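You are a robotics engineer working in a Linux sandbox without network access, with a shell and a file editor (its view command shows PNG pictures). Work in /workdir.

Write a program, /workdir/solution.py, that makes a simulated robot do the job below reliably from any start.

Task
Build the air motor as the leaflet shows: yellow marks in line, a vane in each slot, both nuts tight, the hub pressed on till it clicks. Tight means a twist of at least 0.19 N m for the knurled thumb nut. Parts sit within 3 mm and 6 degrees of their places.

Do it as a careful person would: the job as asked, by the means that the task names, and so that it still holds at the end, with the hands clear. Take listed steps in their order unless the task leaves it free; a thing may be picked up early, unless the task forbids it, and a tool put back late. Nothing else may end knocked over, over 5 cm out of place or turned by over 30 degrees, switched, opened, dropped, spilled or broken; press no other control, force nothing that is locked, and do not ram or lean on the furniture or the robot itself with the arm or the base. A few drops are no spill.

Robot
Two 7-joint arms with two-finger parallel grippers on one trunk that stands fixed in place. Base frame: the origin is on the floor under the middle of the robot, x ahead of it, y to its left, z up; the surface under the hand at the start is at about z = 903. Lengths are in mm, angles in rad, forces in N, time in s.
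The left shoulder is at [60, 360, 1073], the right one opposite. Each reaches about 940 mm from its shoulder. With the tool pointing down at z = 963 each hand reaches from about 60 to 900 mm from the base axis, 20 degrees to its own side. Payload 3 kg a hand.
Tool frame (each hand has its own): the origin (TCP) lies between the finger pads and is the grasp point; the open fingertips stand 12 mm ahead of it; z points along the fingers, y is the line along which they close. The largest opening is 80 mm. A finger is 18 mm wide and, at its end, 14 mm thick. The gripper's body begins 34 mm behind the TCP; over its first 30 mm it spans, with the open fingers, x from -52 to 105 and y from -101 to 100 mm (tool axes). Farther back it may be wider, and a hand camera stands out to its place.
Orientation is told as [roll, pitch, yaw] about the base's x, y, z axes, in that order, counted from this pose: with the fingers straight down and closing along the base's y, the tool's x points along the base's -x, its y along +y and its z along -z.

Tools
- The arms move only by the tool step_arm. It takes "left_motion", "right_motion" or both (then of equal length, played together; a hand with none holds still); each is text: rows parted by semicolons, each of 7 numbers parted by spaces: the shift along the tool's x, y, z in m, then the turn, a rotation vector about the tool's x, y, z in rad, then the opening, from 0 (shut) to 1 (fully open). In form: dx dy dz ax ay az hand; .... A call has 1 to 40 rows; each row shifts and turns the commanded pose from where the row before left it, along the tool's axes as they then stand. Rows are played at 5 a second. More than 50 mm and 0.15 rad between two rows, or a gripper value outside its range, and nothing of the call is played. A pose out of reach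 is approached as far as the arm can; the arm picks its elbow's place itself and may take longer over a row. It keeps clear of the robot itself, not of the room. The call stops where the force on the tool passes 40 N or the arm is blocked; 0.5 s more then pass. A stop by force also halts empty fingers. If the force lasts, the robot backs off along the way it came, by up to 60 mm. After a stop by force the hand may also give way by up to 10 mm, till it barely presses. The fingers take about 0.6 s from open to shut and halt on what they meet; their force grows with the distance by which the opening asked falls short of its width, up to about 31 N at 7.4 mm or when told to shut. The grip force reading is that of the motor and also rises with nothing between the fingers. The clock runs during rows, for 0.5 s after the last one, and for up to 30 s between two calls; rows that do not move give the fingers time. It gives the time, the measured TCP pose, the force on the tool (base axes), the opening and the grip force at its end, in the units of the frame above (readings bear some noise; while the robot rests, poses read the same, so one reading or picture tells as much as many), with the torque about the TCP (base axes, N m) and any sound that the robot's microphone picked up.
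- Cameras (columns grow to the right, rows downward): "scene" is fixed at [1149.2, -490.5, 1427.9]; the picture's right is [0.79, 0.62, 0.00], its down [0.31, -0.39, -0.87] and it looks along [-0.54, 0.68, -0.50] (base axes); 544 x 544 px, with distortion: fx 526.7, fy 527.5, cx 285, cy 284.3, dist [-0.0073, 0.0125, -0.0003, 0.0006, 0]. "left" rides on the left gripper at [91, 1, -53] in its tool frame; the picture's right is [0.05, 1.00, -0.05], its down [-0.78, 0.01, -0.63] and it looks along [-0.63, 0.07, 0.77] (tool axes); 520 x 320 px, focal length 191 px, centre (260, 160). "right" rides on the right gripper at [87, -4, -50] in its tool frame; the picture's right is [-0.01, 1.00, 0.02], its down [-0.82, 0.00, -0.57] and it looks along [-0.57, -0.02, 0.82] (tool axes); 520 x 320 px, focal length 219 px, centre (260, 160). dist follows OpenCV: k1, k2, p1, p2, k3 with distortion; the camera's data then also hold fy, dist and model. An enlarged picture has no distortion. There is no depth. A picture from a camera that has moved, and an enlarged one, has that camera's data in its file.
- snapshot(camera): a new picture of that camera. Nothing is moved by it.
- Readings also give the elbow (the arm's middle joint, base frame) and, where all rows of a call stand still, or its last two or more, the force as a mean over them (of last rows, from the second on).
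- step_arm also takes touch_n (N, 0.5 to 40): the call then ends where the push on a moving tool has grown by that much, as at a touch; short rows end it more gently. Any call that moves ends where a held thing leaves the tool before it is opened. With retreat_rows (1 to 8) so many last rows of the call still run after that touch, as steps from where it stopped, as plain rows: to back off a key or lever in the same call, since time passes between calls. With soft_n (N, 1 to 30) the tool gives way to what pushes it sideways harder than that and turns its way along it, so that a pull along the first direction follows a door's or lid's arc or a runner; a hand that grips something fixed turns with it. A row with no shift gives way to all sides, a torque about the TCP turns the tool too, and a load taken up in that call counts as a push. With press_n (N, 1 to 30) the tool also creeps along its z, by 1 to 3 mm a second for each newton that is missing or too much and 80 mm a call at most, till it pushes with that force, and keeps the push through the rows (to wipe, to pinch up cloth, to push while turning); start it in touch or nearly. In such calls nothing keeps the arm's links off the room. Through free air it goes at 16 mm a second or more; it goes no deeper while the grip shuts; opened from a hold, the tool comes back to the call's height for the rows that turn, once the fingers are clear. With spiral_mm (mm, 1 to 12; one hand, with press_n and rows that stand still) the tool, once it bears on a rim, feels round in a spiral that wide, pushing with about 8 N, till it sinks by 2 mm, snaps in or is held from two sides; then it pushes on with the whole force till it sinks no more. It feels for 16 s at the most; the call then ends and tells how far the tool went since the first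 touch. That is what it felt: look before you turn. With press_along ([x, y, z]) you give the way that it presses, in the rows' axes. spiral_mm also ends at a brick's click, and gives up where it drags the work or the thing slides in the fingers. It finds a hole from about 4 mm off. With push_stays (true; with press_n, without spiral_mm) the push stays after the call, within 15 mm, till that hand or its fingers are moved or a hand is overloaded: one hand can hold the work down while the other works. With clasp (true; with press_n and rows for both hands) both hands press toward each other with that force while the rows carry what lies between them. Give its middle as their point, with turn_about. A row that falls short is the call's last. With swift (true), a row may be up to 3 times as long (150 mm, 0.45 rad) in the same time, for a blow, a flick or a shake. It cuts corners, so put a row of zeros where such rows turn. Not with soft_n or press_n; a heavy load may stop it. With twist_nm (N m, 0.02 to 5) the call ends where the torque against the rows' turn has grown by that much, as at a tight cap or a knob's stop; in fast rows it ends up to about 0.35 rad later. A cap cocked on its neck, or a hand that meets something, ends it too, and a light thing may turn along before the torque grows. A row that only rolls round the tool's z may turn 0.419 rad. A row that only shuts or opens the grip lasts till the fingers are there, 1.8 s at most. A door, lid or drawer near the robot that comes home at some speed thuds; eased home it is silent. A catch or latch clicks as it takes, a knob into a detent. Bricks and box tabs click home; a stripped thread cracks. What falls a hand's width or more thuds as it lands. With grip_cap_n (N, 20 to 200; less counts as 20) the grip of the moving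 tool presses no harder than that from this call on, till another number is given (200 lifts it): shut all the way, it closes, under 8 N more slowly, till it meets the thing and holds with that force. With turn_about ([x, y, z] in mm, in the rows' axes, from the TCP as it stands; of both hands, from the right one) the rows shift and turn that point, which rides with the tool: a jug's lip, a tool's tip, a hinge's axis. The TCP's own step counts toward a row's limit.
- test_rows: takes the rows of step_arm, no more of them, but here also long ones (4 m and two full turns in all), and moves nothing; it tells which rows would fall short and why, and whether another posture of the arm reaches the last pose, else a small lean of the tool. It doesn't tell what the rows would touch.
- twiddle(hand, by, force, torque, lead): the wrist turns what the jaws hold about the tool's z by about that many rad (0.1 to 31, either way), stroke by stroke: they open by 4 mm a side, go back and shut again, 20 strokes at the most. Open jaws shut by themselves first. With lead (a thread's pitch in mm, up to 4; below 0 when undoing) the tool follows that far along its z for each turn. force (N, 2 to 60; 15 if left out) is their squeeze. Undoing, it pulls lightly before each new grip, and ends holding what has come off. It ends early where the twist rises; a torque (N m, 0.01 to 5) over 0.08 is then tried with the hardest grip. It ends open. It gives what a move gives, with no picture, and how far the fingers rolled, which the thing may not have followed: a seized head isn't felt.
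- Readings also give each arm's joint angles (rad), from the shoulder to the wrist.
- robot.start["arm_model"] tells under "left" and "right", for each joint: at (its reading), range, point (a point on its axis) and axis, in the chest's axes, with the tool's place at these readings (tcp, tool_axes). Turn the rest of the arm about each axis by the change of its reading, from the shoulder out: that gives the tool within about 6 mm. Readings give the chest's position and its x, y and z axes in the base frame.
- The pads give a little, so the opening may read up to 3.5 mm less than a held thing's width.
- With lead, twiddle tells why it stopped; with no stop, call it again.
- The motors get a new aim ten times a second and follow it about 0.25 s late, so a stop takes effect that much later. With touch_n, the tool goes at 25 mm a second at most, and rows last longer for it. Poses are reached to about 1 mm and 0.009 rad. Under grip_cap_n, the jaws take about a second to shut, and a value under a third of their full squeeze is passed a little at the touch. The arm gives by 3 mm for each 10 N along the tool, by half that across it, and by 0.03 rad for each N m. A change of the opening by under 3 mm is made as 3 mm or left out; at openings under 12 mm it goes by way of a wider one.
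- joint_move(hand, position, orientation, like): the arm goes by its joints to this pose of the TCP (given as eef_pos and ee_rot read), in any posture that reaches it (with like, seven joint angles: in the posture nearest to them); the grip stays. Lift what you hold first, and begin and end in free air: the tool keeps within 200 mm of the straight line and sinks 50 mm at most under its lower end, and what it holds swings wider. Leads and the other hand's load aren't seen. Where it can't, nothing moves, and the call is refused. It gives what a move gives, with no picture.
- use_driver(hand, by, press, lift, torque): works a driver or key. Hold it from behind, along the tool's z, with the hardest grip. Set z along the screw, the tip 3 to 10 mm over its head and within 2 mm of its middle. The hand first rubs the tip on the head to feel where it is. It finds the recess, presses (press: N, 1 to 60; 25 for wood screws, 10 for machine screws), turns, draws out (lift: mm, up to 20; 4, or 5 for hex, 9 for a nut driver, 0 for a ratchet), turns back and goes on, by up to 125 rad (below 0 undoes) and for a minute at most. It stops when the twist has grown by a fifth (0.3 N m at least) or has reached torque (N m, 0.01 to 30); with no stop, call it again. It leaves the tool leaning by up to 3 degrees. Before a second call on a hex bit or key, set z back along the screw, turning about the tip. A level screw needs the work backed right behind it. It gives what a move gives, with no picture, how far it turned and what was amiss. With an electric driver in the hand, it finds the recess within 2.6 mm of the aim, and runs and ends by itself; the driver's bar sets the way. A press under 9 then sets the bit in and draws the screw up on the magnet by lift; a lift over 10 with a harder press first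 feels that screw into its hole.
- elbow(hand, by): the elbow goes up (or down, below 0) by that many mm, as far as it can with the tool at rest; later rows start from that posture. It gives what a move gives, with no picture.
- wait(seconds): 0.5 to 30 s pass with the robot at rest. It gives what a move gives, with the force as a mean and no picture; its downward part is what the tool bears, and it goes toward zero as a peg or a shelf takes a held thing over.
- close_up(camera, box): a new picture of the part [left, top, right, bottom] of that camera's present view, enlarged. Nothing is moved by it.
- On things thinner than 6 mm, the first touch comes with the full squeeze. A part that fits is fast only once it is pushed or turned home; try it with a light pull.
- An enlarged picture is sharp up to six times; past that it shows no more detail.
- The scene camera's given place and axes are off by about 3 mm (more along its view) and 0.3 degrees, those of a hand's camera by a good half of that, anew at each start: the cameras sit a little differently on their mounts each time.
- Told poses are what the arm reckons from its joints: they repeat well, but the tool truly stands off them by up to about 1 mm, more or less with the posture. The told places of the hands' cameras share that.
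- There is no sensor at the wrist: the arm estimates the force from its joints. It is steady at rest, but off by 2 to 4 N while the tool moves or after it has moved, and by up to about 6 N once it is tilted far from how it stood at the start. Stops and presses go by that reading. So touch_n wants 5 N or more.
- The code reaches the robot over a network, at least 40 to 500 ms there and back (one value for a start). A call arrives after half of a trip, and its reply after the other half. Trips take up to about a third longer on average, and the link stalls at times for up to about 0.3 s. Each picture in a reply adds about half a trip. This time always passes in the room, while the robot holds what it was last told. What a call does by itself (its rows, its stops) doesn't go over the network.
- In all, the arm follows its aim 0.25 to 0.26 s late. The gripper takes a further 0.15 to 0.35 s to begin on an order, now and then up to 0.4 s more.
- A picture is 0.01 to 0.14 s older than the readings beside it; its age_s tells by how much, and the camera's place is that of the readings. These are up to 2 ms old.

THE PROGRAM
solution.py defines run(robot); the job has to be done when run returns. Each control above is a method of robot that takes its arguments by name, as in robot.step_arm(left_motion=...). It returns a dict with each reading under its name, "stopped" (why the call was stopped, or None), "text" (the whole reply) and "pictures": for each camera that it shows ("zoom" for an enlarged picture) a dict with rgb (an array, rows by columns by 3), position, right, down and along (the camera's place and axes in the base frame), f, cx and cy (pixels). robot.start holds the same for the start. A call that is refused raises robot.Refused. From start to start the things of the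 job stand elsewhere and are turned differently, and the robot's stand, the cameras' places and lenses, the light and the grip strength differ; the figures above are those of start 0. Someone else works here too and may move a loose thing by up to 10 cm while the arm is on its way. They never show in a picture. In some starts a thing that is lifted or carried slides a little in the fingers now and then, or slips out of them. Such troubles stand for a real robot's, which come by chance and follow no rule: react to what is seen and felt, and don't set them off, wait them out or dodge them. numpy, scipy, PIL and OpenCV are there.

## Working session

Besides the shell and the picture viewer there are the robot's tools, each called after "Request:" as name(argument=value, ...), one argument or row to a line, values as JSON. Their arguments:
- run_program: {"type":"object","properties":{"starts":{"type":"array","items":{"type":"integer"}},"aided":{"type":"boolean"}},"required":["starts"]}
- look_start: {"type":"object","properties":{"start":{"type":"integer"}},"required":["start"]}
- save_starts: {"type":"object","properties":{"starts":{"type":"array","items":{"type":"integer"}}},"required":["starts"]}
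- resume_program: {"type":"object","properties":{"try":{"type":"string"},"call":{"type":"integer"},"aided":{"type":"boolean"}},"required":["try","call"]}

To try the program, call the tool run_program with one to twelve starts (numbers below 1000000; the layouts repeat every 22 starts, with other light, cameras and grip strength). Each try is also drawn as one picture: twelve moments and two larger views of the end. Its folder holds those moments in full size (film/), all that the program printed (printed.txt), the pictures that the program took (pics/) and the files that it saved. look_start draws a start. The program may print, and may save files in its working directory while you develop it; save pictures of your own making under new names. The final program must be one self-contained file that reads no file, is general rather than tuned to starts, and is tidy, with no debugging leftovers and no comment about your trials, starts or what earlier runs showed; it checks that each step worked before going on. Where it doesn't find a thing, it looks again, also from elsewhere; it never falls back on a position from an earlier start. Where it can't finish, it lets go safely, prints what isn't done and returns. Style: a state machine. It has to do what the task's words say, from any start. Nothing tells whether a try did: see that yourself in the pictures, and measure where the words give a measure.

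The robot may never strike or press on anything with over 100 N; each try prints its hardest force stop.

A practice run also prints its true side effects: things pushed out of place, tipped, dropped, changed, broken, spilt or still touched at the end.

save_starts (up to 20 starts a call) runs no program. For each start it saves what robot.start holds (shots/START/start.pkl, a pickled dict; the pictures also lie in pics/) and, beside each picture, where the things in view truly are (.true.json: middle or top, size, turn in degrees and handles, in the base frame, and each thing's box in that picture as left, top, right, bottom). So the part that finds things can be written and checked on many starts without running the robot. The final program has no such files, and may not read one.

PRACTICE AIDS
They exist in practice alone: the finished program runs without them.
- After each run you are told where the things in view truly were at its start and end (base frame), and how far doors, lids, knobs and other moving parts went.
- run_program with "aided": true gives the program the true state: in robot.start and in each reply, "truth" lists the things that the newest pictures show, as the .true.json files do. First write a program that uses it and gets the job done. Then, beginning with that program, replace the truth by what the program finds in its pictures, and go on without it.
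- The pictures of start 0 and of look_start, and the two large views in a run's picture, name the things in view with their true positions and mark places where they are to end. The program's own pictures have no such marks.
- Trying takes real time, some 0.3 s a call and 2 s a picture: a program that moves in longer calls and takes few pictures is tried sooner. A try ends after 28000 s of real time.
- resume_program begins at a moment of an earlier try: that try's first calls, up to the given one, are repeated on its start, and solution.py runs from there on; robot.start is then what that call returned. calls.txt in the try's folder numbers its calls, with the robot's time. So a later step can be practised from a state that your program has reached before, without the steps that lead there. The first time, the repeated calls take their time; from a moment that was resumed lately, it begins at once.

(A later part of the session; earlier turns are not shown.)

```bash
cd /workdir && cat src/c_vision.py src/d_bench.py
```

```text
# ---------------------------------------------------------------- pictures


def camera_pose(picture):
    pose = shift(*picture["position"])
    left, _, right = np.linalg.svd(np.column_stack([picture[k] for k in ("right", "down", "along")]))
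    pose[:3, :3] = left @ right
    return pose


def sample(image, pixels):
    """The image's values at an array of pixels (rows by columns by 2)."""
    pixels = pixels.astype(np.float32)
    return cv2.remap(image, pixels[..., 0], pixels[..., 1], cv2.INTER_LINEAR, borderMode=cv2.BORDER_REPLICATE)


class View:
    """A picture, the place of its camera, and the things known to stand in its way."""

    DIRECTIONS = 12

    def __init__(self, picture, pose, screens=()):
        self.pose, self.eye, self.screens = pose, pose[:3, 3], list(screens)
        self.focal = picture["f"]
        self.centre = np.array([picture["cx"], picture["cy"]]) - 0.5
        self.rgb = cv2.GaussianBlur(picture["rgb"].astype(np.float32), (0, 0), 0.8)
        self.size = np.array(self.rgb.shape[1::-1])
        gx, gy = (cv2.Scharr(self.rgb, -1, *order, scale=1 / 32) for order in ((1, 0), (0, 1)))
        tensor = np.dstack([(gx * gx).sum(2), (gx * gy).sum(2), (gy * gy).sum(2)])
        grain = float(np.percentile(tensor[..., 0] + tensor[..., 2], 35))
        self.tensor = tensor / (6 * grain + 2.0)
        self.maps, self.grey = {}, None

    def project(self, points):
        local = (points - self.eye) @ self.pose[:3, :3]
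        return local[..., :2] / np.maximum(local[..., 2:], 1.0) * self.focal + self.centre

    def inside(self, pixels, border=3):
        return ((pixels > border) & (pixels < self.size - 1 - border)).all(-1)

    def pixels_per_mm(self, point):
        return self.focal / np.maximum((point - self.eye) @ self.pose[:3, 2], 1.0)

    def unscreened(self, points, others=()):
        """Which points are in sight. The others count as a little lower, so that what is let into them shows."""
        clear = np.ones(len(points), bool)
        for shape, pose in self.screens + [(shape, raised(pose, -2.5)) for shape, pose in others]:
            back = inverse(pose)
            local, eye = carry(back, points), carry(back, self.eye)
            rays = unit(local - eye)
            near = np.linalg.norm(np.cross(rays, shape.middle - eye), axis=1) < shape.reach + 1
            if near.any():
                clear[near] &= ~shape.hides(local[near], eye, 0.4)
        return clear

    def outline(self, shape, pose, step, others=(), size=1.0):
        """A shape's edge points in sight, and the direction across each edge in the picture."""
        points, ways = shape.edges(carry(inverse(pose), self.eye) / size, step)
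        points, ways = carry(pose, points * size), ways @ pose[:3, :3].T
        run = self.project(points + 0.1 * ways) - self.project(points)
        keep = self.unscreened(points, others)
        keep &= np.linalg.norm(run, axis=1) > 0.025 * self.pixels_per_mm(pose[:3, 3])
        return points[keep], unit(run[keep])[:, ::-1] * [1, -1]

    @staticmethod
    def edge_strength(tensor, nx, ny):
        """The slope across a direction, and from 0 to 1 how clearly an edge runs along it."""
        total = tensor[..., 0] + tensor[..., 2]
        across = np.maximum(tensor[..., 0] * nx * nx + 2 * tensor[..., 1] * nx * ny + tensor[..., 2] * ny * ny, 0)
        return np.sqrt(across), np.clip((5 * across - 4 * total - 0.4) / (total + 1), 0, 1)

    def edges_near(self, pixels, normals, reach):
        """Offsets and strengths of the picture's edges along each normal."""
        steps = np.arange(-reach - 1, reach + 2)
        lines = pixels[:, None] + normals[:, None] * steps[:, None]
        beside = normals[:, None, ::-1] * [1, -1]
        tensor = sum(sample(self.tensor, lines + k * beside) for k in (-1.5, 0, 1.5)) / 3
        slope, strength = self.edge_strength(tensor, normals[:, :1], normals[:, 1:])
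        before, here, after = slope[:, :-2], slope[:, 1:-1], slope[:, 2:]
        peak = (here > before) & (here >= after)
        offsets = steps[1:-1] + peak * 0.5 * (before - after) / np.minimum(before - 2 * here + after, -1e-6)
        return offsets, peak * strength[:, 1:-1]

    def edge_maps(self, slack, point):
        """For each direction, how much likelier than by chance an edge is within slack mm of each pixel."""
        if slack not in self.maps:
            reach = int(np.clip(round(slack * self.pixels_per_mm(point)), 1, 12))
            grid = np.dstack(np.meshgrid(*map(np.arange, self.size))).astype(np.float32)
            disc = cv2.getStructuringElement(cv2.MORPH_ELLIPSE, (2 * reach + 1,) * 2)
            maps = []
            for angle in np.arange(self.DIRECTIONS) * np.pi / self.DIRECTIONS:
                normal = np.array([np.cos(angle), np.sin(angle)], np.float32)
                slope, strength = self.edge_strength(self.tensor, *normal)
                crest = (slope >= sample(slope, grid + normal)) & (slope >= sample(slope, grid - normal))
                hit = cv2.GaussianBlur(cv2.dilate(strength * crest, disc), (0, 0), 0.6 * reach)
                maps.append(100 * (hit - 0.6 * cv2.blur(hit, (8 * reach + 9,) * 2)))
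            self.maps = {slack: np.pad(np.array(maps, np.int8)[:, 1:-1, 1:-1], ((0, 0), (1, 1), (1, 1)))}
        return self.maps[slack]


def scan(shape, pose, moves, views, slack, others=(), step=2.0):
    """How well the shape's edges meet the pictures' edges, within slack mm, for each shift of the pose."""
    total, count = np.zeros(len(moves)), np.zeros(len(moves))
    middle = carry(pose, shape.middle)
    for view in views:
        share = view.inside(view.project(middle + moves), 0)
        if not share.any():
            continue
        points, normals = view.outline(shape, pose, step, others)
        maps = view.edge_maps(slack, middle)
        bins = np.rint(np.arctan2(normals[:, 1], normals[:, 0]) / np.pi * view.DIRECTIONS).astype(int) % view.DIRECTIONS
        local = ((points - view.eye) @ view.pose[:3, :3]).astype(np.float32).T
        moved = (moves[share] @ view.pose[:3, :3]).astype(np.float32).T[..., None]
        gain = np.float32(view.focal) / (local[2] + moved[2])
        column, row = (np.clip(((local[k] + moved[k]) * gain + np.float32(view.centre[k] + 0.5)).astype(np.int32),
                               0, view.size[k] - 1) for k in (0, 1))
        total[share] += maps[bins, row, column].sum(1) / 100
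        count[share] += len(points)
    return total / (count + 8)


@dataclass
class Fit:
    pose: np.ndarray
    support: float
    size: float = 1.0


def fit(shape, pose, views, spread, others=(), widths=(1.2, 0.6, 0.3, 0.15), axes=np.eye(4), size_spread=1e-6):
    """Pull the shape's edges onto the pictures' edges.

    spread: how far the pose may be off along and about the given axes (mm and rad).
    The support is the share of the edges in sight that the pictures bear out.
    """
    axes, size, support = axes[:3, :3], 1.0, 0.0
    stiffness = np.maximum([*spread, size_spread], 1e-6) ** -2.0
    moved = np.zeros(7)
    step = 1.0 if shape.reach < 45 else 2.0
    for width in widths:
        middle = carry(pose, shape.middle * size)
        measured = []
        for view in views:
            points, normals = view.outline(shape, pose, step, others, size)
            keep = view.inside(view.project(points))
            if keep.sum() < 5:
                continue
            points, normals = points[keep], normals[keep]
            pixels = view.project(points)
            pull = np.column_stack([((view.project(points + 0.01 * a) - pixels) * normals).sum(1) for a in axes.T]) * 100
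            lever = (points - middle) @ axes
            slope = np.c_[pull, np.cross(lever, pull), (lever * pull).sum(1)]
            blur = max(width * view.pixels_per_mm(middle), 0.6)
            measured.append((slope, blur, *view.edges_near(pixels, normals, int(3 * blur) + 2)))
        if not measured:
            return Fit(pose, 0.0, size)
        change = np.zeros(7)
        for _ in range(8):
            matrix, vector, borne = np.diag(stiffness), -stiffness * moved, []
            for slope, blur, offsets, strengths in measured:
                miss = (offsets - (slope @ change)[:, None]) / blur
                belief = strengths * np.exp(-0.5 * miss ** 2)
                belief /= (belief.sum(1, keepdims=True) + 0.15) * 6 * blur ** 2
                matrix += slope.T @ (slope * belief.sum(1, keepdims=True))
                vector += slope.T @ (belief * offsets).sum(1)
                borne.append((np.minimum(2 * strengths, 1) * (np.abs(miss) < 2)).max(1))
            change = np.linalg.solve(matrix, vector)
        support = float(sum(map(np.sum, borne)) / max(sum(map(len, borne)), 50))
        moved += change
        size *= 1 + change[6]
        pose = turned(pose, axes @ change[3:6])
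        pose = placed(pose, middle + axes @ change[:3] - pose[:3, :3] @ shape.middle * size)
    return Fit(pose, support, size)


# ---------------------------------------------------------------- what is known of the bench

SURE, DOUBTFUL = 0.6, 0.2  # the merits above which a find is taken to be real, and below which it is not
SMUDGE = 3.0  # the height given to whatever shows on the floor but is too low to be measured


@dataclass(eq=False)
class Thing:
    kind: str
    shape: Shape
    pose: np.ndarray
    merit: float = 1.0
    refusals: int = 0

    @property
    def middle(self):
        return carry(self.pose, self.shape.middle)

    @property
    def skin(self):
        return carry(self.pose, self.shape.skin)


class Bench:
    """The motor as far as it is built, the finds that may be loose parts, and points on whatever else stands about."""

    def __init__(self, base_pose, size):
        self.size, self.shapes = size, kit_shapes(size)
        self.base = Thing("base", self.shapes["base"], base_pose)
        self.built, self.leads, self.duds = [self.base], [], []
        self.tall, self.smudges, self.grey = np.zeros((0, 3)), np.zeros((0, 3)), None

    @property
    def board_top(self):
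        return self.base.pose[2, 3]

    @property
    def table_top(self):
        return self.board_top - BOARD_THICKNESS * self.size

    @property
    def clutter(self):
        return np.vstack([self.tall, self.smudges])

    def at(self, x=0.0, y=0.0, z=0.0):
        """The pose at a nominal place in the frame of the motor's base."""
        return self.base.pose @ shift(x * self.size, y * self.size, z * self.size)

    def beyond_board(self, points):
        """How far outside the board's outline each point is; below zero, inside."""
        local = carry(inverse(self.at(*BOARD_CENTRE)), points)[..., :2]
        return (np.abs(local) - BOARD_HALF * self.size).max(-1)

    def floor(self, points):
        return np.where(self.beyond_board(points) < 0, self.board_top, self.table_top)

    def fitted(self, kind):
        return [thing for thing in self.built if thing.kind == kind]

    def likeliest(self, kind):
        """The best finds of a kind, as many as are still to be fitted."""
        leads = [thing for thing in self.leads if thing.kind == kind and thing.merit > DOUBTFUL]
        return sorted(leads, key=lambda thing: -thing.merit)[:KIT[kind] - len(self.fitted(kind))]

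    @property
    def things(self):
        return self.built + [thing for kind in KIT for thing in self.likeliest(kind)]

    def others(self, *without):
        return [(thing.shape, thing.pose) for thing in self.things if thing not in without]


def apart_from(things, points):
    """The points that do not lie on one of the things."""
    for thing in things:
        skin = thing.skin
        points = points[(cKDTree(skin[:, :2]).query(points[:, :2])[0] > 20) | (points[:, 2] > skin[:, 2].max() + 30)]
    return points


@dataclass
class Area:
    """A rectangle on the bench."""
    centre: np.ndarray
    half: tuple

    def spots(self, step):
        return carry(self.centre, lattice((*self.half, 0), step))

    def holds(self, points):
        return (np.abs(carry(inverse(self.centre), points)[..., :2]) < self.half).all(-1)


class Relief:
    """A map of the heights round a place, each raised to the highest within a margin."""

    def __init__(self, bench, centre, half, margin, without=None, cluttered=True):
        reach = 2 if margin < 3 else 4
        self.cell, self.corner = margin / reach, centre[:2] - half
        self.count = int(2 * half / self.cell) + 1
        heights = np.full((self.count, self.count), bench.table_top, np.float32)
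        board = Block(*BOARD_HALF, -1, 0, at=BOARD_CENTRE).scaled(bench.size)
        blocks = [(board, bench.base.pose)] + [(b, pose) for shape, pose in bench.others(without) for b in shape.blocks]
        hulls = [carry(pose, np.vstack([block.rim(block.low), block.rim(block.high)])) for block, pose in blocks]
        for hull in sorted(hulls, key=lambda points: points[:, 2].max()):
            cv2.fillConvexPoly(heights, cv2.convexHull(self.cells(hull)), float(hull[:, 2].max()))
        if cluttered:
            near = bench.clutter
            near = near[(np.abs(near[:, :2] - centre[:2]) < half - self.cell).all(1)]
            np.maximum.at(heights.T, tuple(self.cells(near).T), near[:, 2])
        disc = np.linalg.norm(lattice((reach, reach), 1), axis=1) < reach + 0.3
        self.heights = cv2.dilate(heights, disc.reshape(2 * reach + 1, -1).astype(np.uint8))

    def cells(self, points):
        return np.rint((points[:, :2] - self.corner) / self.cell).astype(np.int32)

    def under(self, points):
        return np.c_[points[:, :2], self.heights.T[tuple(self.cells(points).T)]]

    def headroom(self, poses, points):
        """How high the lowest of the points is above the map, in each pose."""
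        if not len(poses):
            return np.zeros(0)
        onto_map = np.diag([1 / self.cell, 1 / self.cell, 1, 1]) @ shift(*-self.corner) @ poses
        points = np.c_[points, np.ones(len(points))].T.astype(np.float32)
        x, y, z = (onto_map[:, k].astype(np.float32) @ points for k in range(3))
        return (z - cv2.remap(self.heights, x, y, cv2.INTER_NEAREST, borderMode=cv2.BORDER_REPLICATE)).min(1)
```

```bash
cd /workdir && cat src/e_arm.py src/f_plan.py
```

```text
# ---------------------------------------------------------------- arms


class Chain:
    """Forward and inverse kinematics of one arm, for many postures at once."""

    MARGINS = np.array([0.12, 0.12, 0.12, 0.12, 0.2, 0.15, 0.35])
    STRETCHED = 0.62

    def __init__(self, model, chest):
        self.rest = np.array(model["at"])
        self.low, self.high = np.array(model["range"]).T + [self.MARGINS, -self.MARGINS]
        self.low[3] = self.STRETCHED
        self.points = carry(chest, model["point"])
        self.axes = unit(np.array(model["axis"]) @ chest[:3, :3].T)
        self.tool = shift(*model["tcp"])
        self.tool[:3, :3] = np.array(model["tool_axes"]).T
        self.tool = chest @ self.tool
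        self.shoulder = self.points[0]
        self.twists = np.zeros((7, 1, 4, 4))
        self.twists[:, 0, :3, :3] = np.cross(np.eye(3), self.axes[:, None])
        self.twists[:, 0, :3, 3] = np.cross(self.points, self.axes)

    def forward(self, joints):
        """Tool poses, and a point and the axis of each joint, for rows of joint angles."""
        angles = (joints - self.rest).T[..., None, None]
        steps = np.eye(4) + np.sin(angles) * self.twists + (1 - np.cos(angles)) * (self.twists @ self.twists)
        poses = np.stack(list(itertools.accumulate(steps, np.matmul)), 1)
        points, axes = ((poses[..., :3, :3] @ vectors[..., None])[..., 0] for vectors in (self.points, self.axes))
        return poses[:, -1] @ self.tool, points + poses[..., :3, 3], axes

    def solve(self, goals, seeds, rounds=25):
        """Joint angles with the elbow up, and whether each goal is reached."""
        goals = np.asarray(goals)
        joints = np.array(np.broadcast_to(seeds, (len(goals), 7)))
        for _ in range(rounds):
            poses, points, axes = self.forward(joints)
            miss = goals[:, :3, :3] @ poses[:, :3, :3].transpose(0, 2, 1)
            sines = miss[:, [2, 0, 1], [1, 2, 0]] - miss[:, [1, 2, 0], [2, 0, 1]]
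            twist = unit(sines) * np.arctan2(np.linalg.norm(sines, axis=1), miss.trace(0, 1, 2) - 1)[:, None]
            error = np.c_[(goals - poses)[:, :3, 3] / 300, twist, -0.03 * joints[:, 2]]
            slope = np.zeros((len(goals), 7, 7))
            slope[..., :3] = np.cross(axes, poses[:, None, :3, 3] - points) / 300
            slope[..., 3:6] = axes
            slope[:, 2, 6] = 0.03
            step = np.linalg.solve(slope @ slope.transpose(0, 2, 1) + 1e-3 * np.eye(7), slope @ error[..., None])[..., 0]
            step /= np.maximum(1, np.abs(step).max(1, keepdims=True) / 0.35)
            joints = np.clip(joints + step, self.low, self.high)
        return joints, np.abs(error[:, :6]).max(1) < 0.003

    def postures(self, goals):
        """As solve, beginning from a plain posture that faces each goal."""
        goals = np.asarray(goals)
        out = goals[:, :3, 3] - self.shoulder
        bearing = np.arctan2(out[:, 1], out[:, 0])
        heading = np.arctan2(-goals[:, 0, 1] - goals[:, 1, 0], goals[:, 1, 1] - goals[:, 0, 0])
        sense = np.sign(self.axes[0, 2])
        seeds = np.tile([0.0, 0.3, 0.0, 1.7, 0.0, 1.1, 0.0], (len(goals), 1))
        seeds[:, 0] = sense * bearing
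        middle = (self.low[6] + self.high[6]) / 2
        seeds[:, 6] = middle + wrapped(sense * (bearing - heading) - middle)
        return self.solve(goals, seeds)

    def strain(self, joints):
        """A cost that grows as the arm nears the end of its reach or of a joint's range."""
        room = np.minimum(joints - self.low, self.high - joints)
        return np.maximum(0.3 - room, 0).sum(1)


class Setback(Exception):
    """A step did not work."""


class Arm:
    """One arm with its gripper and its camera. The aim is the commanded pose, to which rows add."""

    def __init__(self, robot, name):
        self.robot, self.name, self.clicks = robot, name, 0
        self.note(robot.start)
        self.aim, self.adrift, self.opening = self.pose, False, WIDEST
        chest = shift(*robot.start["chest position"])
        chest[:3, :3] = np.array(robot.start["chest axes"]).T
        self.chain = Chain(robot.start["arm_model"][name], chest)
        self.side = np.sign(self.chain.shoulder[1])
        picture = robot.start["pictures"][name]
        self.mount, self.mount_error = inverse(self.pose) @ camera_pose(picture), np.eye(4)
        self.focal, self.frame = picture["f"], np.array(picture["rgb"].shape[1::-1], float)

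    def note(self, reply):
        self.reply = reply
        roll, pitch, yaw = reply[f"{self.name}_ee_rot"]
        self.pose = shift(*reply[f"{self.name}_eef_pos"]) @ turn(z=yaw) @ turn(y=pitch) @ turn(x=roll) @ DOWN
        self.joints = np.array(reply[f"{self.name}_joint angles"])
        self.width = reply[f"{self.name}_gripper_width"]
        self.clicks += any(line.startswith("heard") and ("click" in line or "snap" in line)
                           for line in reply.get("text", "").splitlines())

    def play(self, poses, **options):
        """Play one row for each pose; tell whether the rows ran to their end."""
        for first in range(0, len(poses), 40):
            aims, rows = [self.aim], []
            for pose in poses[first:first + 40]:
                change = inverse(aims[-1]) @ pose
                way, twist = change[:3, 3].round(1), turn_between(np.eye(4), change).round(3)
                aims.append(aims[-1] @ shift(*way) @ turn(*twist))
                rows.append(" ".join(f"{value:.4f}" for value in (*way / 1000, *twist, self.opening / WIDEST)))
            self.note(self.robot.step_arm(**{f"{self.name}_motion": ";".join(rows)}, **options))
            self.aim, stop = aims[-1], self.reply["stopped"]
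            if "press_n" in options or stop and "row's line" not in stop:
                self.aim, self.adrift = self.pose, True
            elif stop:
                nearest = min(aims, key=lambda aim: gap(aim, self.pose))
                self.aim = raised(nearest, self.pose[2, 3] - nearest[2, 3])
            if stop:
                return False
        return True

    def move(self, *goals, pace=30.0, swing=0.14, **options):
        """Go through the poses, by at most pace mm and swing rad a row."""
        poses = [self.aim]
        for goal in goals:
            start = poses[-1]
            way, twist = (goal - start)[:3, 3], turn_between(start, goal)
            count = int(max(length(way) / pace, length(twist) / swing)) + 1
            poses += [shift(*way * share) @ turned(start, twist * share) for share in np.arange(1, count + 1) / count]
        return self.play(poses[1:], **options)

    def go(self, *goals, **options):
        """Move through free air and come to rest."""
        for _ in range(3):
            if not self.move(*goals, goals[-1], **options):
                raise Setback(f"the {self.name} arm was {self.reply['stopped']}")
            astray = gap(self.aim, self.pose) > 3.5
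            share = 1 if astray or self.adrift else 0.2
            self.aim = turned(shift(*share * (self.pose - self.aim)[:3, 3]) @ self.aim, share * turn_between(self.aim, self.pose))
            self.adrift, goals = False, goals[-1:]
            if not astray:
                return
        raise Setback(f"the {self.name} arm fell short")

    def feel_down(self, goal, force=8.0, pace=2.5):
        """Go straight down until the goal or a touch that repeats; tell how far above the goal that is."""
        height = np.inf
        while not self.move(goal, pace=pace, touch_n=force) and self.pose[2, 3] < height - 0.7:
            height, pace = self.pose[2, 3], min(pace, 1.5)
        return self.pose[2, 3] - goal[2, 3]

    def push_down(self, force, rows=6, **options):
        self.play([self.aim] * rows, press_n=force, press_along=[float(v) for v in -self.aim[2, :3]], **options)

    def spin(self, angle, swing=0.4, **options):
        """Let the fingers get to their opening, then turn clockwise about the upright line through the TCP."""
        axis, swing = (self.aim[:3, 2], swing) if tilt_of(self.aim) > np.pi - 0.02 else (-UP, min(swing, 0.14))
        angles = np.linspace(0, angle, int(abs(angle) / swing) + 2)
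        return self.play([turned(self.aim, part * axis) for part in angles], **options)

    def set_opening(self, opening):
        self.opening = opening
        self.play([self.aim] * (2 + int(abs(opening - self.width) / 25)))

    def lift(self, height):
        self.go(raised(self.aim, height), pace=7)

    def twiddle(self, **options):
        self.note(self.robot.twiddle(hand=self.name, **options))
        self.aim, self.adrift, self.opening = self.pose, True, min(self.width, WIDEST)

    def view_of(self, picture):
        self.pose = camera_pose(picture) @ inverse(self.mount)
        return View(picture, self.pose @ self.mount_error @ self.mount, [(fingers(round(self.width)), self.pose)])

    def wide_view(self):
        return self.view_of(self.robot.snapshot(camera=self.name)["pictures"][self.name])

    def close_view(self, point, span):
        """An enlarged picture that takes in span mm round a point."""
        local = carry(inverse(self.pose @ self.mount), point)
        gain = self.focal / max(local[2], 1.0)
        half = self.frame / 2 * np.clip(span * gain / self.frame[1], 1 / 6, 1)
        middle = np.clip(self.frame / 2 + local[:2] * gain, half, self.frame - half)
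        box = [float(v) for v in (*(middle - half), *(middle + half))]
        return self.view_of(self.robot.close_up(camera=self.name, box=box)["pictures"]["zoom"])

    def calibrate(self):
        """Find where the camera truly sits, from how it sees the open fingertips."""
        view = self.close_view(carry(self.pose, [5, 0, 0]), 74)
        view.screens = []
        tool, tips = self.pose, fingertip_edges(WIDEST)
        moves = lattice((4.1, 4.1, 4.1), 0.8)
        guess = shift(*moves[scan(tips, tool, moves, [view], 0.6, step=1.0).argmax()]) @ tool
        found = fit(tips, guess, [view], (2, 2, 2, 0.002, 0.002, 0.002), widths=(0.8, 0.4, 0.2, 0.15))
        if found.support > 0.3:
            self.mount_error = inverse(found.pose) @ tool @ self.mount_error


# ---------------------------------------------------------------- planning


@dataclass
class Hold:
    """A way to take a part."""
    side: np.ndarray  # the turn that brings the closing line onto the part's y
    width: float
    points: list  # where the pads may meet the part, the better places first
    depths: tuple  # how far down the pads that may be, the better ones first
    play: float  # by how much one pad may sit higher on the part, and the other lower
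    cost: float = 0.0
    widest_lean: float = np.pi


AS_IT_IS, CROSSWISE, BACKWARD = turn(), turn(z=np.pi / 2), turn(z=np.pi)
HOLDS = {
    "bearing": [Hold(AS_IT_IS, 27.8, [(0, 0, 5.9)], (9.2, 10.0), 2.0),
                Hold(AS_IT_IS, 27.8, [(2.5, 0, 6.5), (-2.5, 0, 6.5)], (10.0,), 1.0, 0.4)],
    "rotor": [Hold(AS_IT_IS, 12.0, [(0, 0, 63), (0, 0, 69)], (3.0,), 2.0),
              Hold(AS_IT_IS, 39.8, [(0, 0, 29)], (4.0, 7.0), 4.5, 2.0)],
    "cylinder": [hold for half in (AS_IT_IS, BACKWARD) for hold in (
        Hold(half, 56.0, [(0, 0, 35.7)], (5.0, 8.0), 2.0),
        Hold(half, 56.0, [(0, 0, 31)], (4.0,), 6.0, 0.5),
        Hold(half, 56.0, [(0, 0, 20)], (8.0,), 8.0, 2.0),
        Hold(half @ turn(x=np.pi / 2), 39.7, [(0, 10, 20), (0, -10, 20)], (8.0,), 6.0, 2.0),
        Hold(half @ CROSSWISE, 32.0, [(36.2, 2.3, 32), (-36.2, 2.3, 32)], (2.0,), 4.5, 2.5, np.radians(31)))],
    "vane": [Hold(AS_IT_IS, 3.9, [(3.5, 0, 35), (-3.5, 0, 35)], (7.0, 9.0), 1.0),
             Hold(CROSSWISE, 12.3, [(0, y, 32) for y in (0, 4, -4)], (7.0, 10.5), 2.0, 2.0)],
    "plate": [Hold(AS_IT_IS, 56.0, [(x, 0, 7.5) for x in (0, 12, -12)], (6.0, 8.5), 4.0)],
    "nut": [Hold(AS_IT_IS, 23.2, [(0, 0, 10.5)], (4.0, 6.5, 8.5), 3.5)],
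    "hub": [Hold(AS_IT_IS, 21.9, [(0, 0, 15)], (4.0, 6.5, 8.5), 3.5)],
}
ROUND = ("bearing", "rotor", "nut", "hub")
LEANS = np.radians(np.arange(-180, 180, 7.5))
# Turns by which the tool may be off a grip as it takes a part, with their costs. Light parts turn to suit
# the pads; the lying rotor swings down between them when it is lifted by its shaft.
ROLLS = [(turn(x=roll), 5 * abs(roll)) for roll in np.radians([0, 4, -4, 8, -8, 12, -12, 16, -16])]
SWINGS = [(turn(y=way * swing), 3 * abs(swing - 1.2)) for way in (1, -1) for swing in np.radians([45, 55, 65, 75, 85, 95])]
STEEPEST_LEAN, STEEPEST_ROLL = np.radians(76), np.radians(25)
HOVER, ALOFT = 35.0, 1290.0


@dataclass
class Grip:
    """The tool's pose in the part's frame."""
    pose: np.ndarray
    width: float
    depth: float
    steepest_roll: float
    cost: float

    @property
    def opening(self):
        return min(round(1.1 * self.width) + 11, WIDEST)

    @property
    def release(self):
        return max(round(self.width) + 7, 13)


@dataclass
class Goals:
    """Poses in which a part may be let go, their costs, and the height from which it is lowered to them."""
    poses: np.ndarray
    costs: np.ndarray
    rise: float
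    on_motor: bool = False
    steepest: float = STEEPEST_LEAN


@dataclass
class Reach:
    """One way for an arm to take up a pose."""
    cost: float
    index: int = 0
    pose: np.ndarray = None
    joints: np.ndarray = None


@dataclass
class Plan:
    cost: float
    arm: Arm
    grip: Grip
    pick: Reach
    held: np.ndarray
    goals: Goals
    offers: int = 0


@lru_cache(maxsize=None)
def grips_of(kind, shape, size):
    grips = []
    for hold in HOLDS[kind]:
        leans = LEANS[np.abs(LEANS) <= hold.widest_lean]
        for (i, point), (k, depth), lean in itertools.product(enumerate(hold.points), enumerate(hold.depths), leans):
            pose = shift(*np.array(point) * size) @ hold.side @ turn(y=lean) @ DOWN @ shift(z=-depth)
            skin = carry(inverse(pose), shape.skin)
            behind = skin[skin[:, 2] < -30]
            if not len(behind) or all(block.distance(behind).min() > 3 for block in PALM.blocks):
                cost = hold.cost + 0.15 * ((i + 1) // 2) + 0.2 * k
                grips.append(Grip(pose, hold.width * size, depth, 2 * hold.play / hold.width, cost))
    return grips


def likenesses(kind, pose):
    """The poses that a hand cannot tell from this one."""
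    if kind in ROUND and np.sin(tilt_of(pose)) > 0.1:
        pose = pose @ turn(z=yaw_of(pose[2, :3]))
    return pose @ spins(36 if kind in ROUND else 1 if kind == "cylinder" else 2)


def slant_cost(poses, steepest=STEEPEST_LEAN):
    lean = np.pi - tilt_of(poses)
    fair = (lean < steepest) & (np.abs(poses[..., 2, 1]) < np.sin(STEEPEST_ROLL))
    return np.where(fair, 0.5 * lean + 2 * lean ** 2, np.inf)


class Site:
    """Rates poses of the tool near one place by their clearance and by how easily an arm reaches them."""

    # What it costs when a part of the hand has less than this room to the side and below; whether clutter counts.
    CLEARANCES = [("wrist", 16, 8, np.inf, True), ("palm", 4, 2, np.inf, True), ("fingers", 0.9, 0, np.inf, False),
                  ("fingers", 4, -25, np.inf, True), ("fingers", 2.5, -SMUDGE, 1.5, True),
                  ("fingers", 2, 0, 0.6, False), ("fingers", 4.5, 0, 0.3, False),
                  ("palm", 8, 5, 0.4, True), ("palm", 16, 10, 0.15, True), ("wrist", 35, 20, 0.3, True)]
    SPANS = {"fingers": 130, "palm": 260, "wrist": 400}

    def __init__(self, bench, centre, without=None):
        self.tests = [(part, Relief(bench, centre, self.SPANS[part], side, without, cluttered), below, cost)
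                      for part, side, below, cost, cluttered in self.CLEARANCES]
        self.for_forearm = Relief(bench, centre, 600, 70.0, without)

    def crowding(self, poses, opening, steepest=STEEPEST_LEAN):
        costs = slant_cost(poses, steepest)
        shapes = {"fingers": fingers(opening), "palm": PALM, "wrist": WRIST}
        for part, relief, below, cost in self.tests:
            free = np.isfinite(costs)
            costs[free] += np.where(relief.headroom(poses[free], shapes[part].skin) < below, cost, 0)
        return costs

    def best_reach(self, arm, poses, costs, rise):
        """The cheapest of the poses that the arm reaches, there and also rise mm higher."""
        wrists = poses[:, :3, 3] - 210 * poses[:, :3, 2]
        costs = np.where(np.linalg.norm(wrists - arm.chain.shoulder, axis=1) < 815, costs, np.inf)
        chosen = np.argsort(costs)[:min(np.isfinite(costs).sum(), 150)]
        if not len(chosen):
            return Reach(np.inf)
        joints, reached = arm.chain.postures(np.vstack([raised(poses[chosen], rise), poses[chosen]]))
        points, forearms = arm.chain.forward(joints)[1], np.tile(np.eye(4), (len(joints), 1, 1))
        forearms[:, :3, 2], forearms[:, :3, 3] = points[:, 3] - points[:, 5], points[:, 5]
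        reached &= self.for_forearm.headroom(forearms, np.linspace(0, 0.6, 5)[:, None] * UP) > 70
        effort = arm.chain.strain(joints) + 0.02 * np.abs(joints - arm.joints).sum(1)
        costs = costs[chosen] + np.where(reached, effort, np.inf).reshape(2, -1).max(0)
        best = costs.argmin()
        return Reach(costs[best], chosen[best], poses[chosen[best]], joints[best])


def plan_move(bench, arms, thing, goals):
    """The best arm and grip to take a thing to one of the goals, or None."""
    grips = grips_of(thing.kind, thing.shape, bench.size)
    holds = np.array([grip.pose for grip in grips])[:, None]
    slacks, slack_costs = map(np.array, zip(*ROLLS + SWINGS * int(thing.kind == "rotor" and tilt_of(thing.pose) > 1)))
    depths = np.array([shift(z=grip.depth) for grip in grips])[:, None]
    grasps, places = likenesses(thing.kind, thing.pose) @ holds, goals.poses @ holds
    picks = (grasps[:, :, None] @ (depths @ slacks @ np.linalg.inv(depths))[:, None]).reshape(len(grips), -1, 4, 4)
    barred = [(np.abs(slacks[:, 2, 1]) > grip.steepest_roll) | (slacks[:, 0, 0] < 0.9) & (grip.width > 20) for grip in grips]
    slack_costs = np.tile(np.where(barred, np.inf, slack_costs), grasps.shape[1])
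    bounds = ([grip.cost for grip in grips] + (slant_cost(picks) + slack_costs).min(1)
              + (slant_cost(places, goals.steepest) + goals.costs).min(1))
    here, there = Site(bench, thing.middle, thing), Site(bench, goals.poses[0, :3, 3], thing)
    best, limit = None, np.inf
    for index in np.argsort(bounds):
        if bounds[index] >= limit:
            break
        grip, pick_costs = grips[index], None
        place_costs = there.crowding(places[index], grip.release, goals.steepest) + goals.costs
        for arm in arms:
            place = there.best_reach(arm, places[index], place_costs, goals.rise)
            if np.isinf(place.cost):
                continue
            if pick_costs is None:
                pick_costs = here.crowding(picks[index], grip.opening) + slack_costs[index]
            pick = here.best_reach(arm, picks[index], pick_costs, HOVER)
            cost = grip.cost + pick.cost + place.cost
            if cost < (best.cost if best else np.inf):
                held = inverse(grasps[index, pick.index // len(slacks)]) @ thing.pose
                best, limit = Plan(cost, arm, grip, pick, held, goals), min(cost, bounds[index] + 1)
    return best


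def free_spots(bench, arms, thing):
    """Places on the board with room round them and in easy reach, the best first."""
    spots = carry(bench.at(*BOARD_CENTRE), lattice((*BOARD_HALF * bench.size, 0), 6))
    taken = np.vstack([bench.clutter, *(other.skin for other in bench.things if other is not thing)])
    room = np.minimum(cKDTree(taken[:, :2]).query(spots[:, :2])[0], -bench.beyond_board(spots))
    stretch = np.min([np.linalg.norm((spots - arm.chain.shoulder)[:, :2], axis=1) for arm in arms], axis=0)
    merits = np.minimum(room, thing.shape.reach + 20) * np.clip((850 - stretch) / 250, 0, 1)
    return spots[peaks(spots, merits, 60, 3)]


def resting_places(bench, arms, thing, attitude):
    """The goals at which a thing can be set down on the board in a given attitude."""
    tips = np.radians([0, 10, -10, 20, -20] if thing.kind in ("nut", "hub") else [0])
    turns = [(spin @ attitude @ half @ turn(y=tip), 2.5 * abs(tip))
             for spin in spins(24) for half in spins(1 + (thing.kind in ROUND and attitude[2, 2] < 0.9)) for tip in tips]
    for spot in free_spots(bench, arms, thing):
        poses = np.array([resting(thing.shape, pose, spot) for pose, _ in turns])
        costs = np.array([cost + 2 * (1 + pose[0, 2]) * (pose[2, 2] < 0.8) for pose, cost in turns])
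        costs[Relief(bench, spot, 130, 4.0, thing).headroom(poses, thing.shape.skin) < -1] = np.inf
        yield Goals(poses, costs, 20)


def plan_delivery(bench, arm, thing, held, opening, goals):
    """The best reach that brings a thing, held as it is, to one of the goals or a little above, and its rise."""
    site, ways = Site(bench, goals.poses[0, :3, 3], thing), []
    for extra in (0, 2, 5, 10):
        tools = raised(goals.poses, extra) @ inverse(held)
        costs = site.crowding(tools, opening, goals.steepest + 0.1) + goals.costs + 0.3 * extra
        ways.append((site.best_reach(arm, tools, costs, goals.rise - extra), goals.rise - extra))
    return min(ways, key=lambda way: way[0].cost)


def sweep(arm, goal, joints):
    """The poses and postures that the arm passes as its joints go evenly to those of a goal."""
    count = int(max(np.abs(joints - arm.joints).max() / 0.12, length((goal - arm.pose)[:3, 3]) / 28)) + 2
    shares = np.linspace(0, 1, count)
    postures = arm.joints + shares[:, None] * (joints - arm.joints)
    path = arm.chain.forward(postures)[0]
    slips = np.array([np.r_[(true - told)[:3, 3], turn_between(told, true)]
                      for told, true in ((path[0], arm.aim), (path[-1], goal))])
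    slips = np.c_[1 - shares, shares] @ slips
    return np.array([shift(*slip[:3]) @ turned(pose, slip[3:]) for pose, slip in zip(path, slips)]), postures


def travel(bench, arm, goal, joints, load=None):
    """Take the tool to a pose, along the sweep of the joints but over low things and round tall ones."""
    plain, postures = sweep(arm, goal, joints)
    bulk = np.vstack([fingers(round(arm.width)).skin[::3], fingers(round(arm.opening)).skin[::3], PALM.skin, WRIST.skin])
    if load:
        bulk = np.vstack([bulk, carry(inverse(arm.pose), load.skin)])
    parts, whole = (Relief(bench, bench.base.middle, 900, 20.0, load, cluttered) for cluttered in (False, True))
    lengthwise = bench.base.pose[:3, 0]
    inward = np.clip((bench.base.middle - plain[:, :3, 3]) @ lengthwise / 150, -1, 1)[:, None] * lengthwise
    routes = []
    for sidesteps in itertools.product((0, 40, 80, 120), repeat=2):
        path = plain.copy()
        path[:, :3, 3] += np.linspace(*sidesteps, len(path))[:, None] * inward
        legs = [[placed(plain[k], point) for point in np.linspace(plain[k, :3, 3], path[k, :3, 3], 4)] for k in (0, -1)]
        room = whole.headroom(path, bulk)
        room[[0, -1]] = np.minimum(room[[0, -1]], [parts.headroom(np.array(leg), bulk).min() for leg in legs])
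        heights = path[:, 2, 3] + np.maximum(14 - room, 0)
        heights = np.max([heights, np.r_[heights[1:], 0], np.r_[0, heights[:-1]]], axis=0)
        path[:, 2, 3] = np.minimum(np.maximum.accumulate(heights), np.maximum.accumulate(heights[::-1])[::-1])
        climbs = (path - plain)[:, 2, 3]
        routes.append((climbs.max() + climbs[0] + climbs[-1] + 0.7 * sum(sidesteps), path))
    path = min(routes, key=lambda route: route[0])[1]
    for _ in range(12):
        postures, reached = arm.chain.solve(path, postures, rounds=12)
        if reached.all():
            break
        path[~reached, :2, 3] += 6 * unit(arm.chain.shoulder[:2] - path[~reached, :2, 3])
    corners = [raised(plain[k], (path[k] - plain[k])[2, 3]) for k in (0, -1)]
    out, back = ([corner] if gap(corner, path[k]) > 30 else [] for corner, k in zip(corners, (0, -1)))
    arm.go(*out, *path, *back, goal)


def plan_look(bench, arms, at_hand, thing, point, distance, earlier):
    """An arm and a reach that have a point of a thing in plain sight, from another side than the earlier views."""
    turns = np.vstack([spins(24) @ DOWN @ turn(y=pitch) for pitch in np.radians([0, 15, -15, 30, -30, 45, -45])])
    sights = np.array([stretch * np.array([aside, -0.25, 1]) for stretch in (1, 1.5, 2.2) for aside in (0, -0.5, 0.5)])
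    site, ways = Site(bench, point), []
    for arm in arms:
        poses = np.vstack([shift(*point) @ turns @ shift(*-sight) for sight in carry(arm.mount, distance * sights)])
        eyes = (poses @ arm.mount)[:, :3, 3]
        rays = unit(eyes - point)
        costs = site.crowding(raised(poses, -30), WIDEST) + 2 * (sights[:, 2] - 1).repeat(len(turns))
        costs += 0.3 * (arm is not at_hand) + 3 * np.abs(rays[:, 2] - 0.86)
        for view in earlier:
            costs += 8 * np.maximum(rays @ unit(view.eye - point) - 0.72, 0)
        for (shape, pose), margin in itertools.product(bench.others(thing), (2, 7)):
            costs += 0.4 * shape.hides(carry(inverse(pose), eyes), carry(inverse(pose), point + 1.5 * margin * UP), margin)
        ways.append((arm, site.best_reach(arm, poses, costs, 0)))
    return min(ways, key=lambda way: way[1].cost)
```

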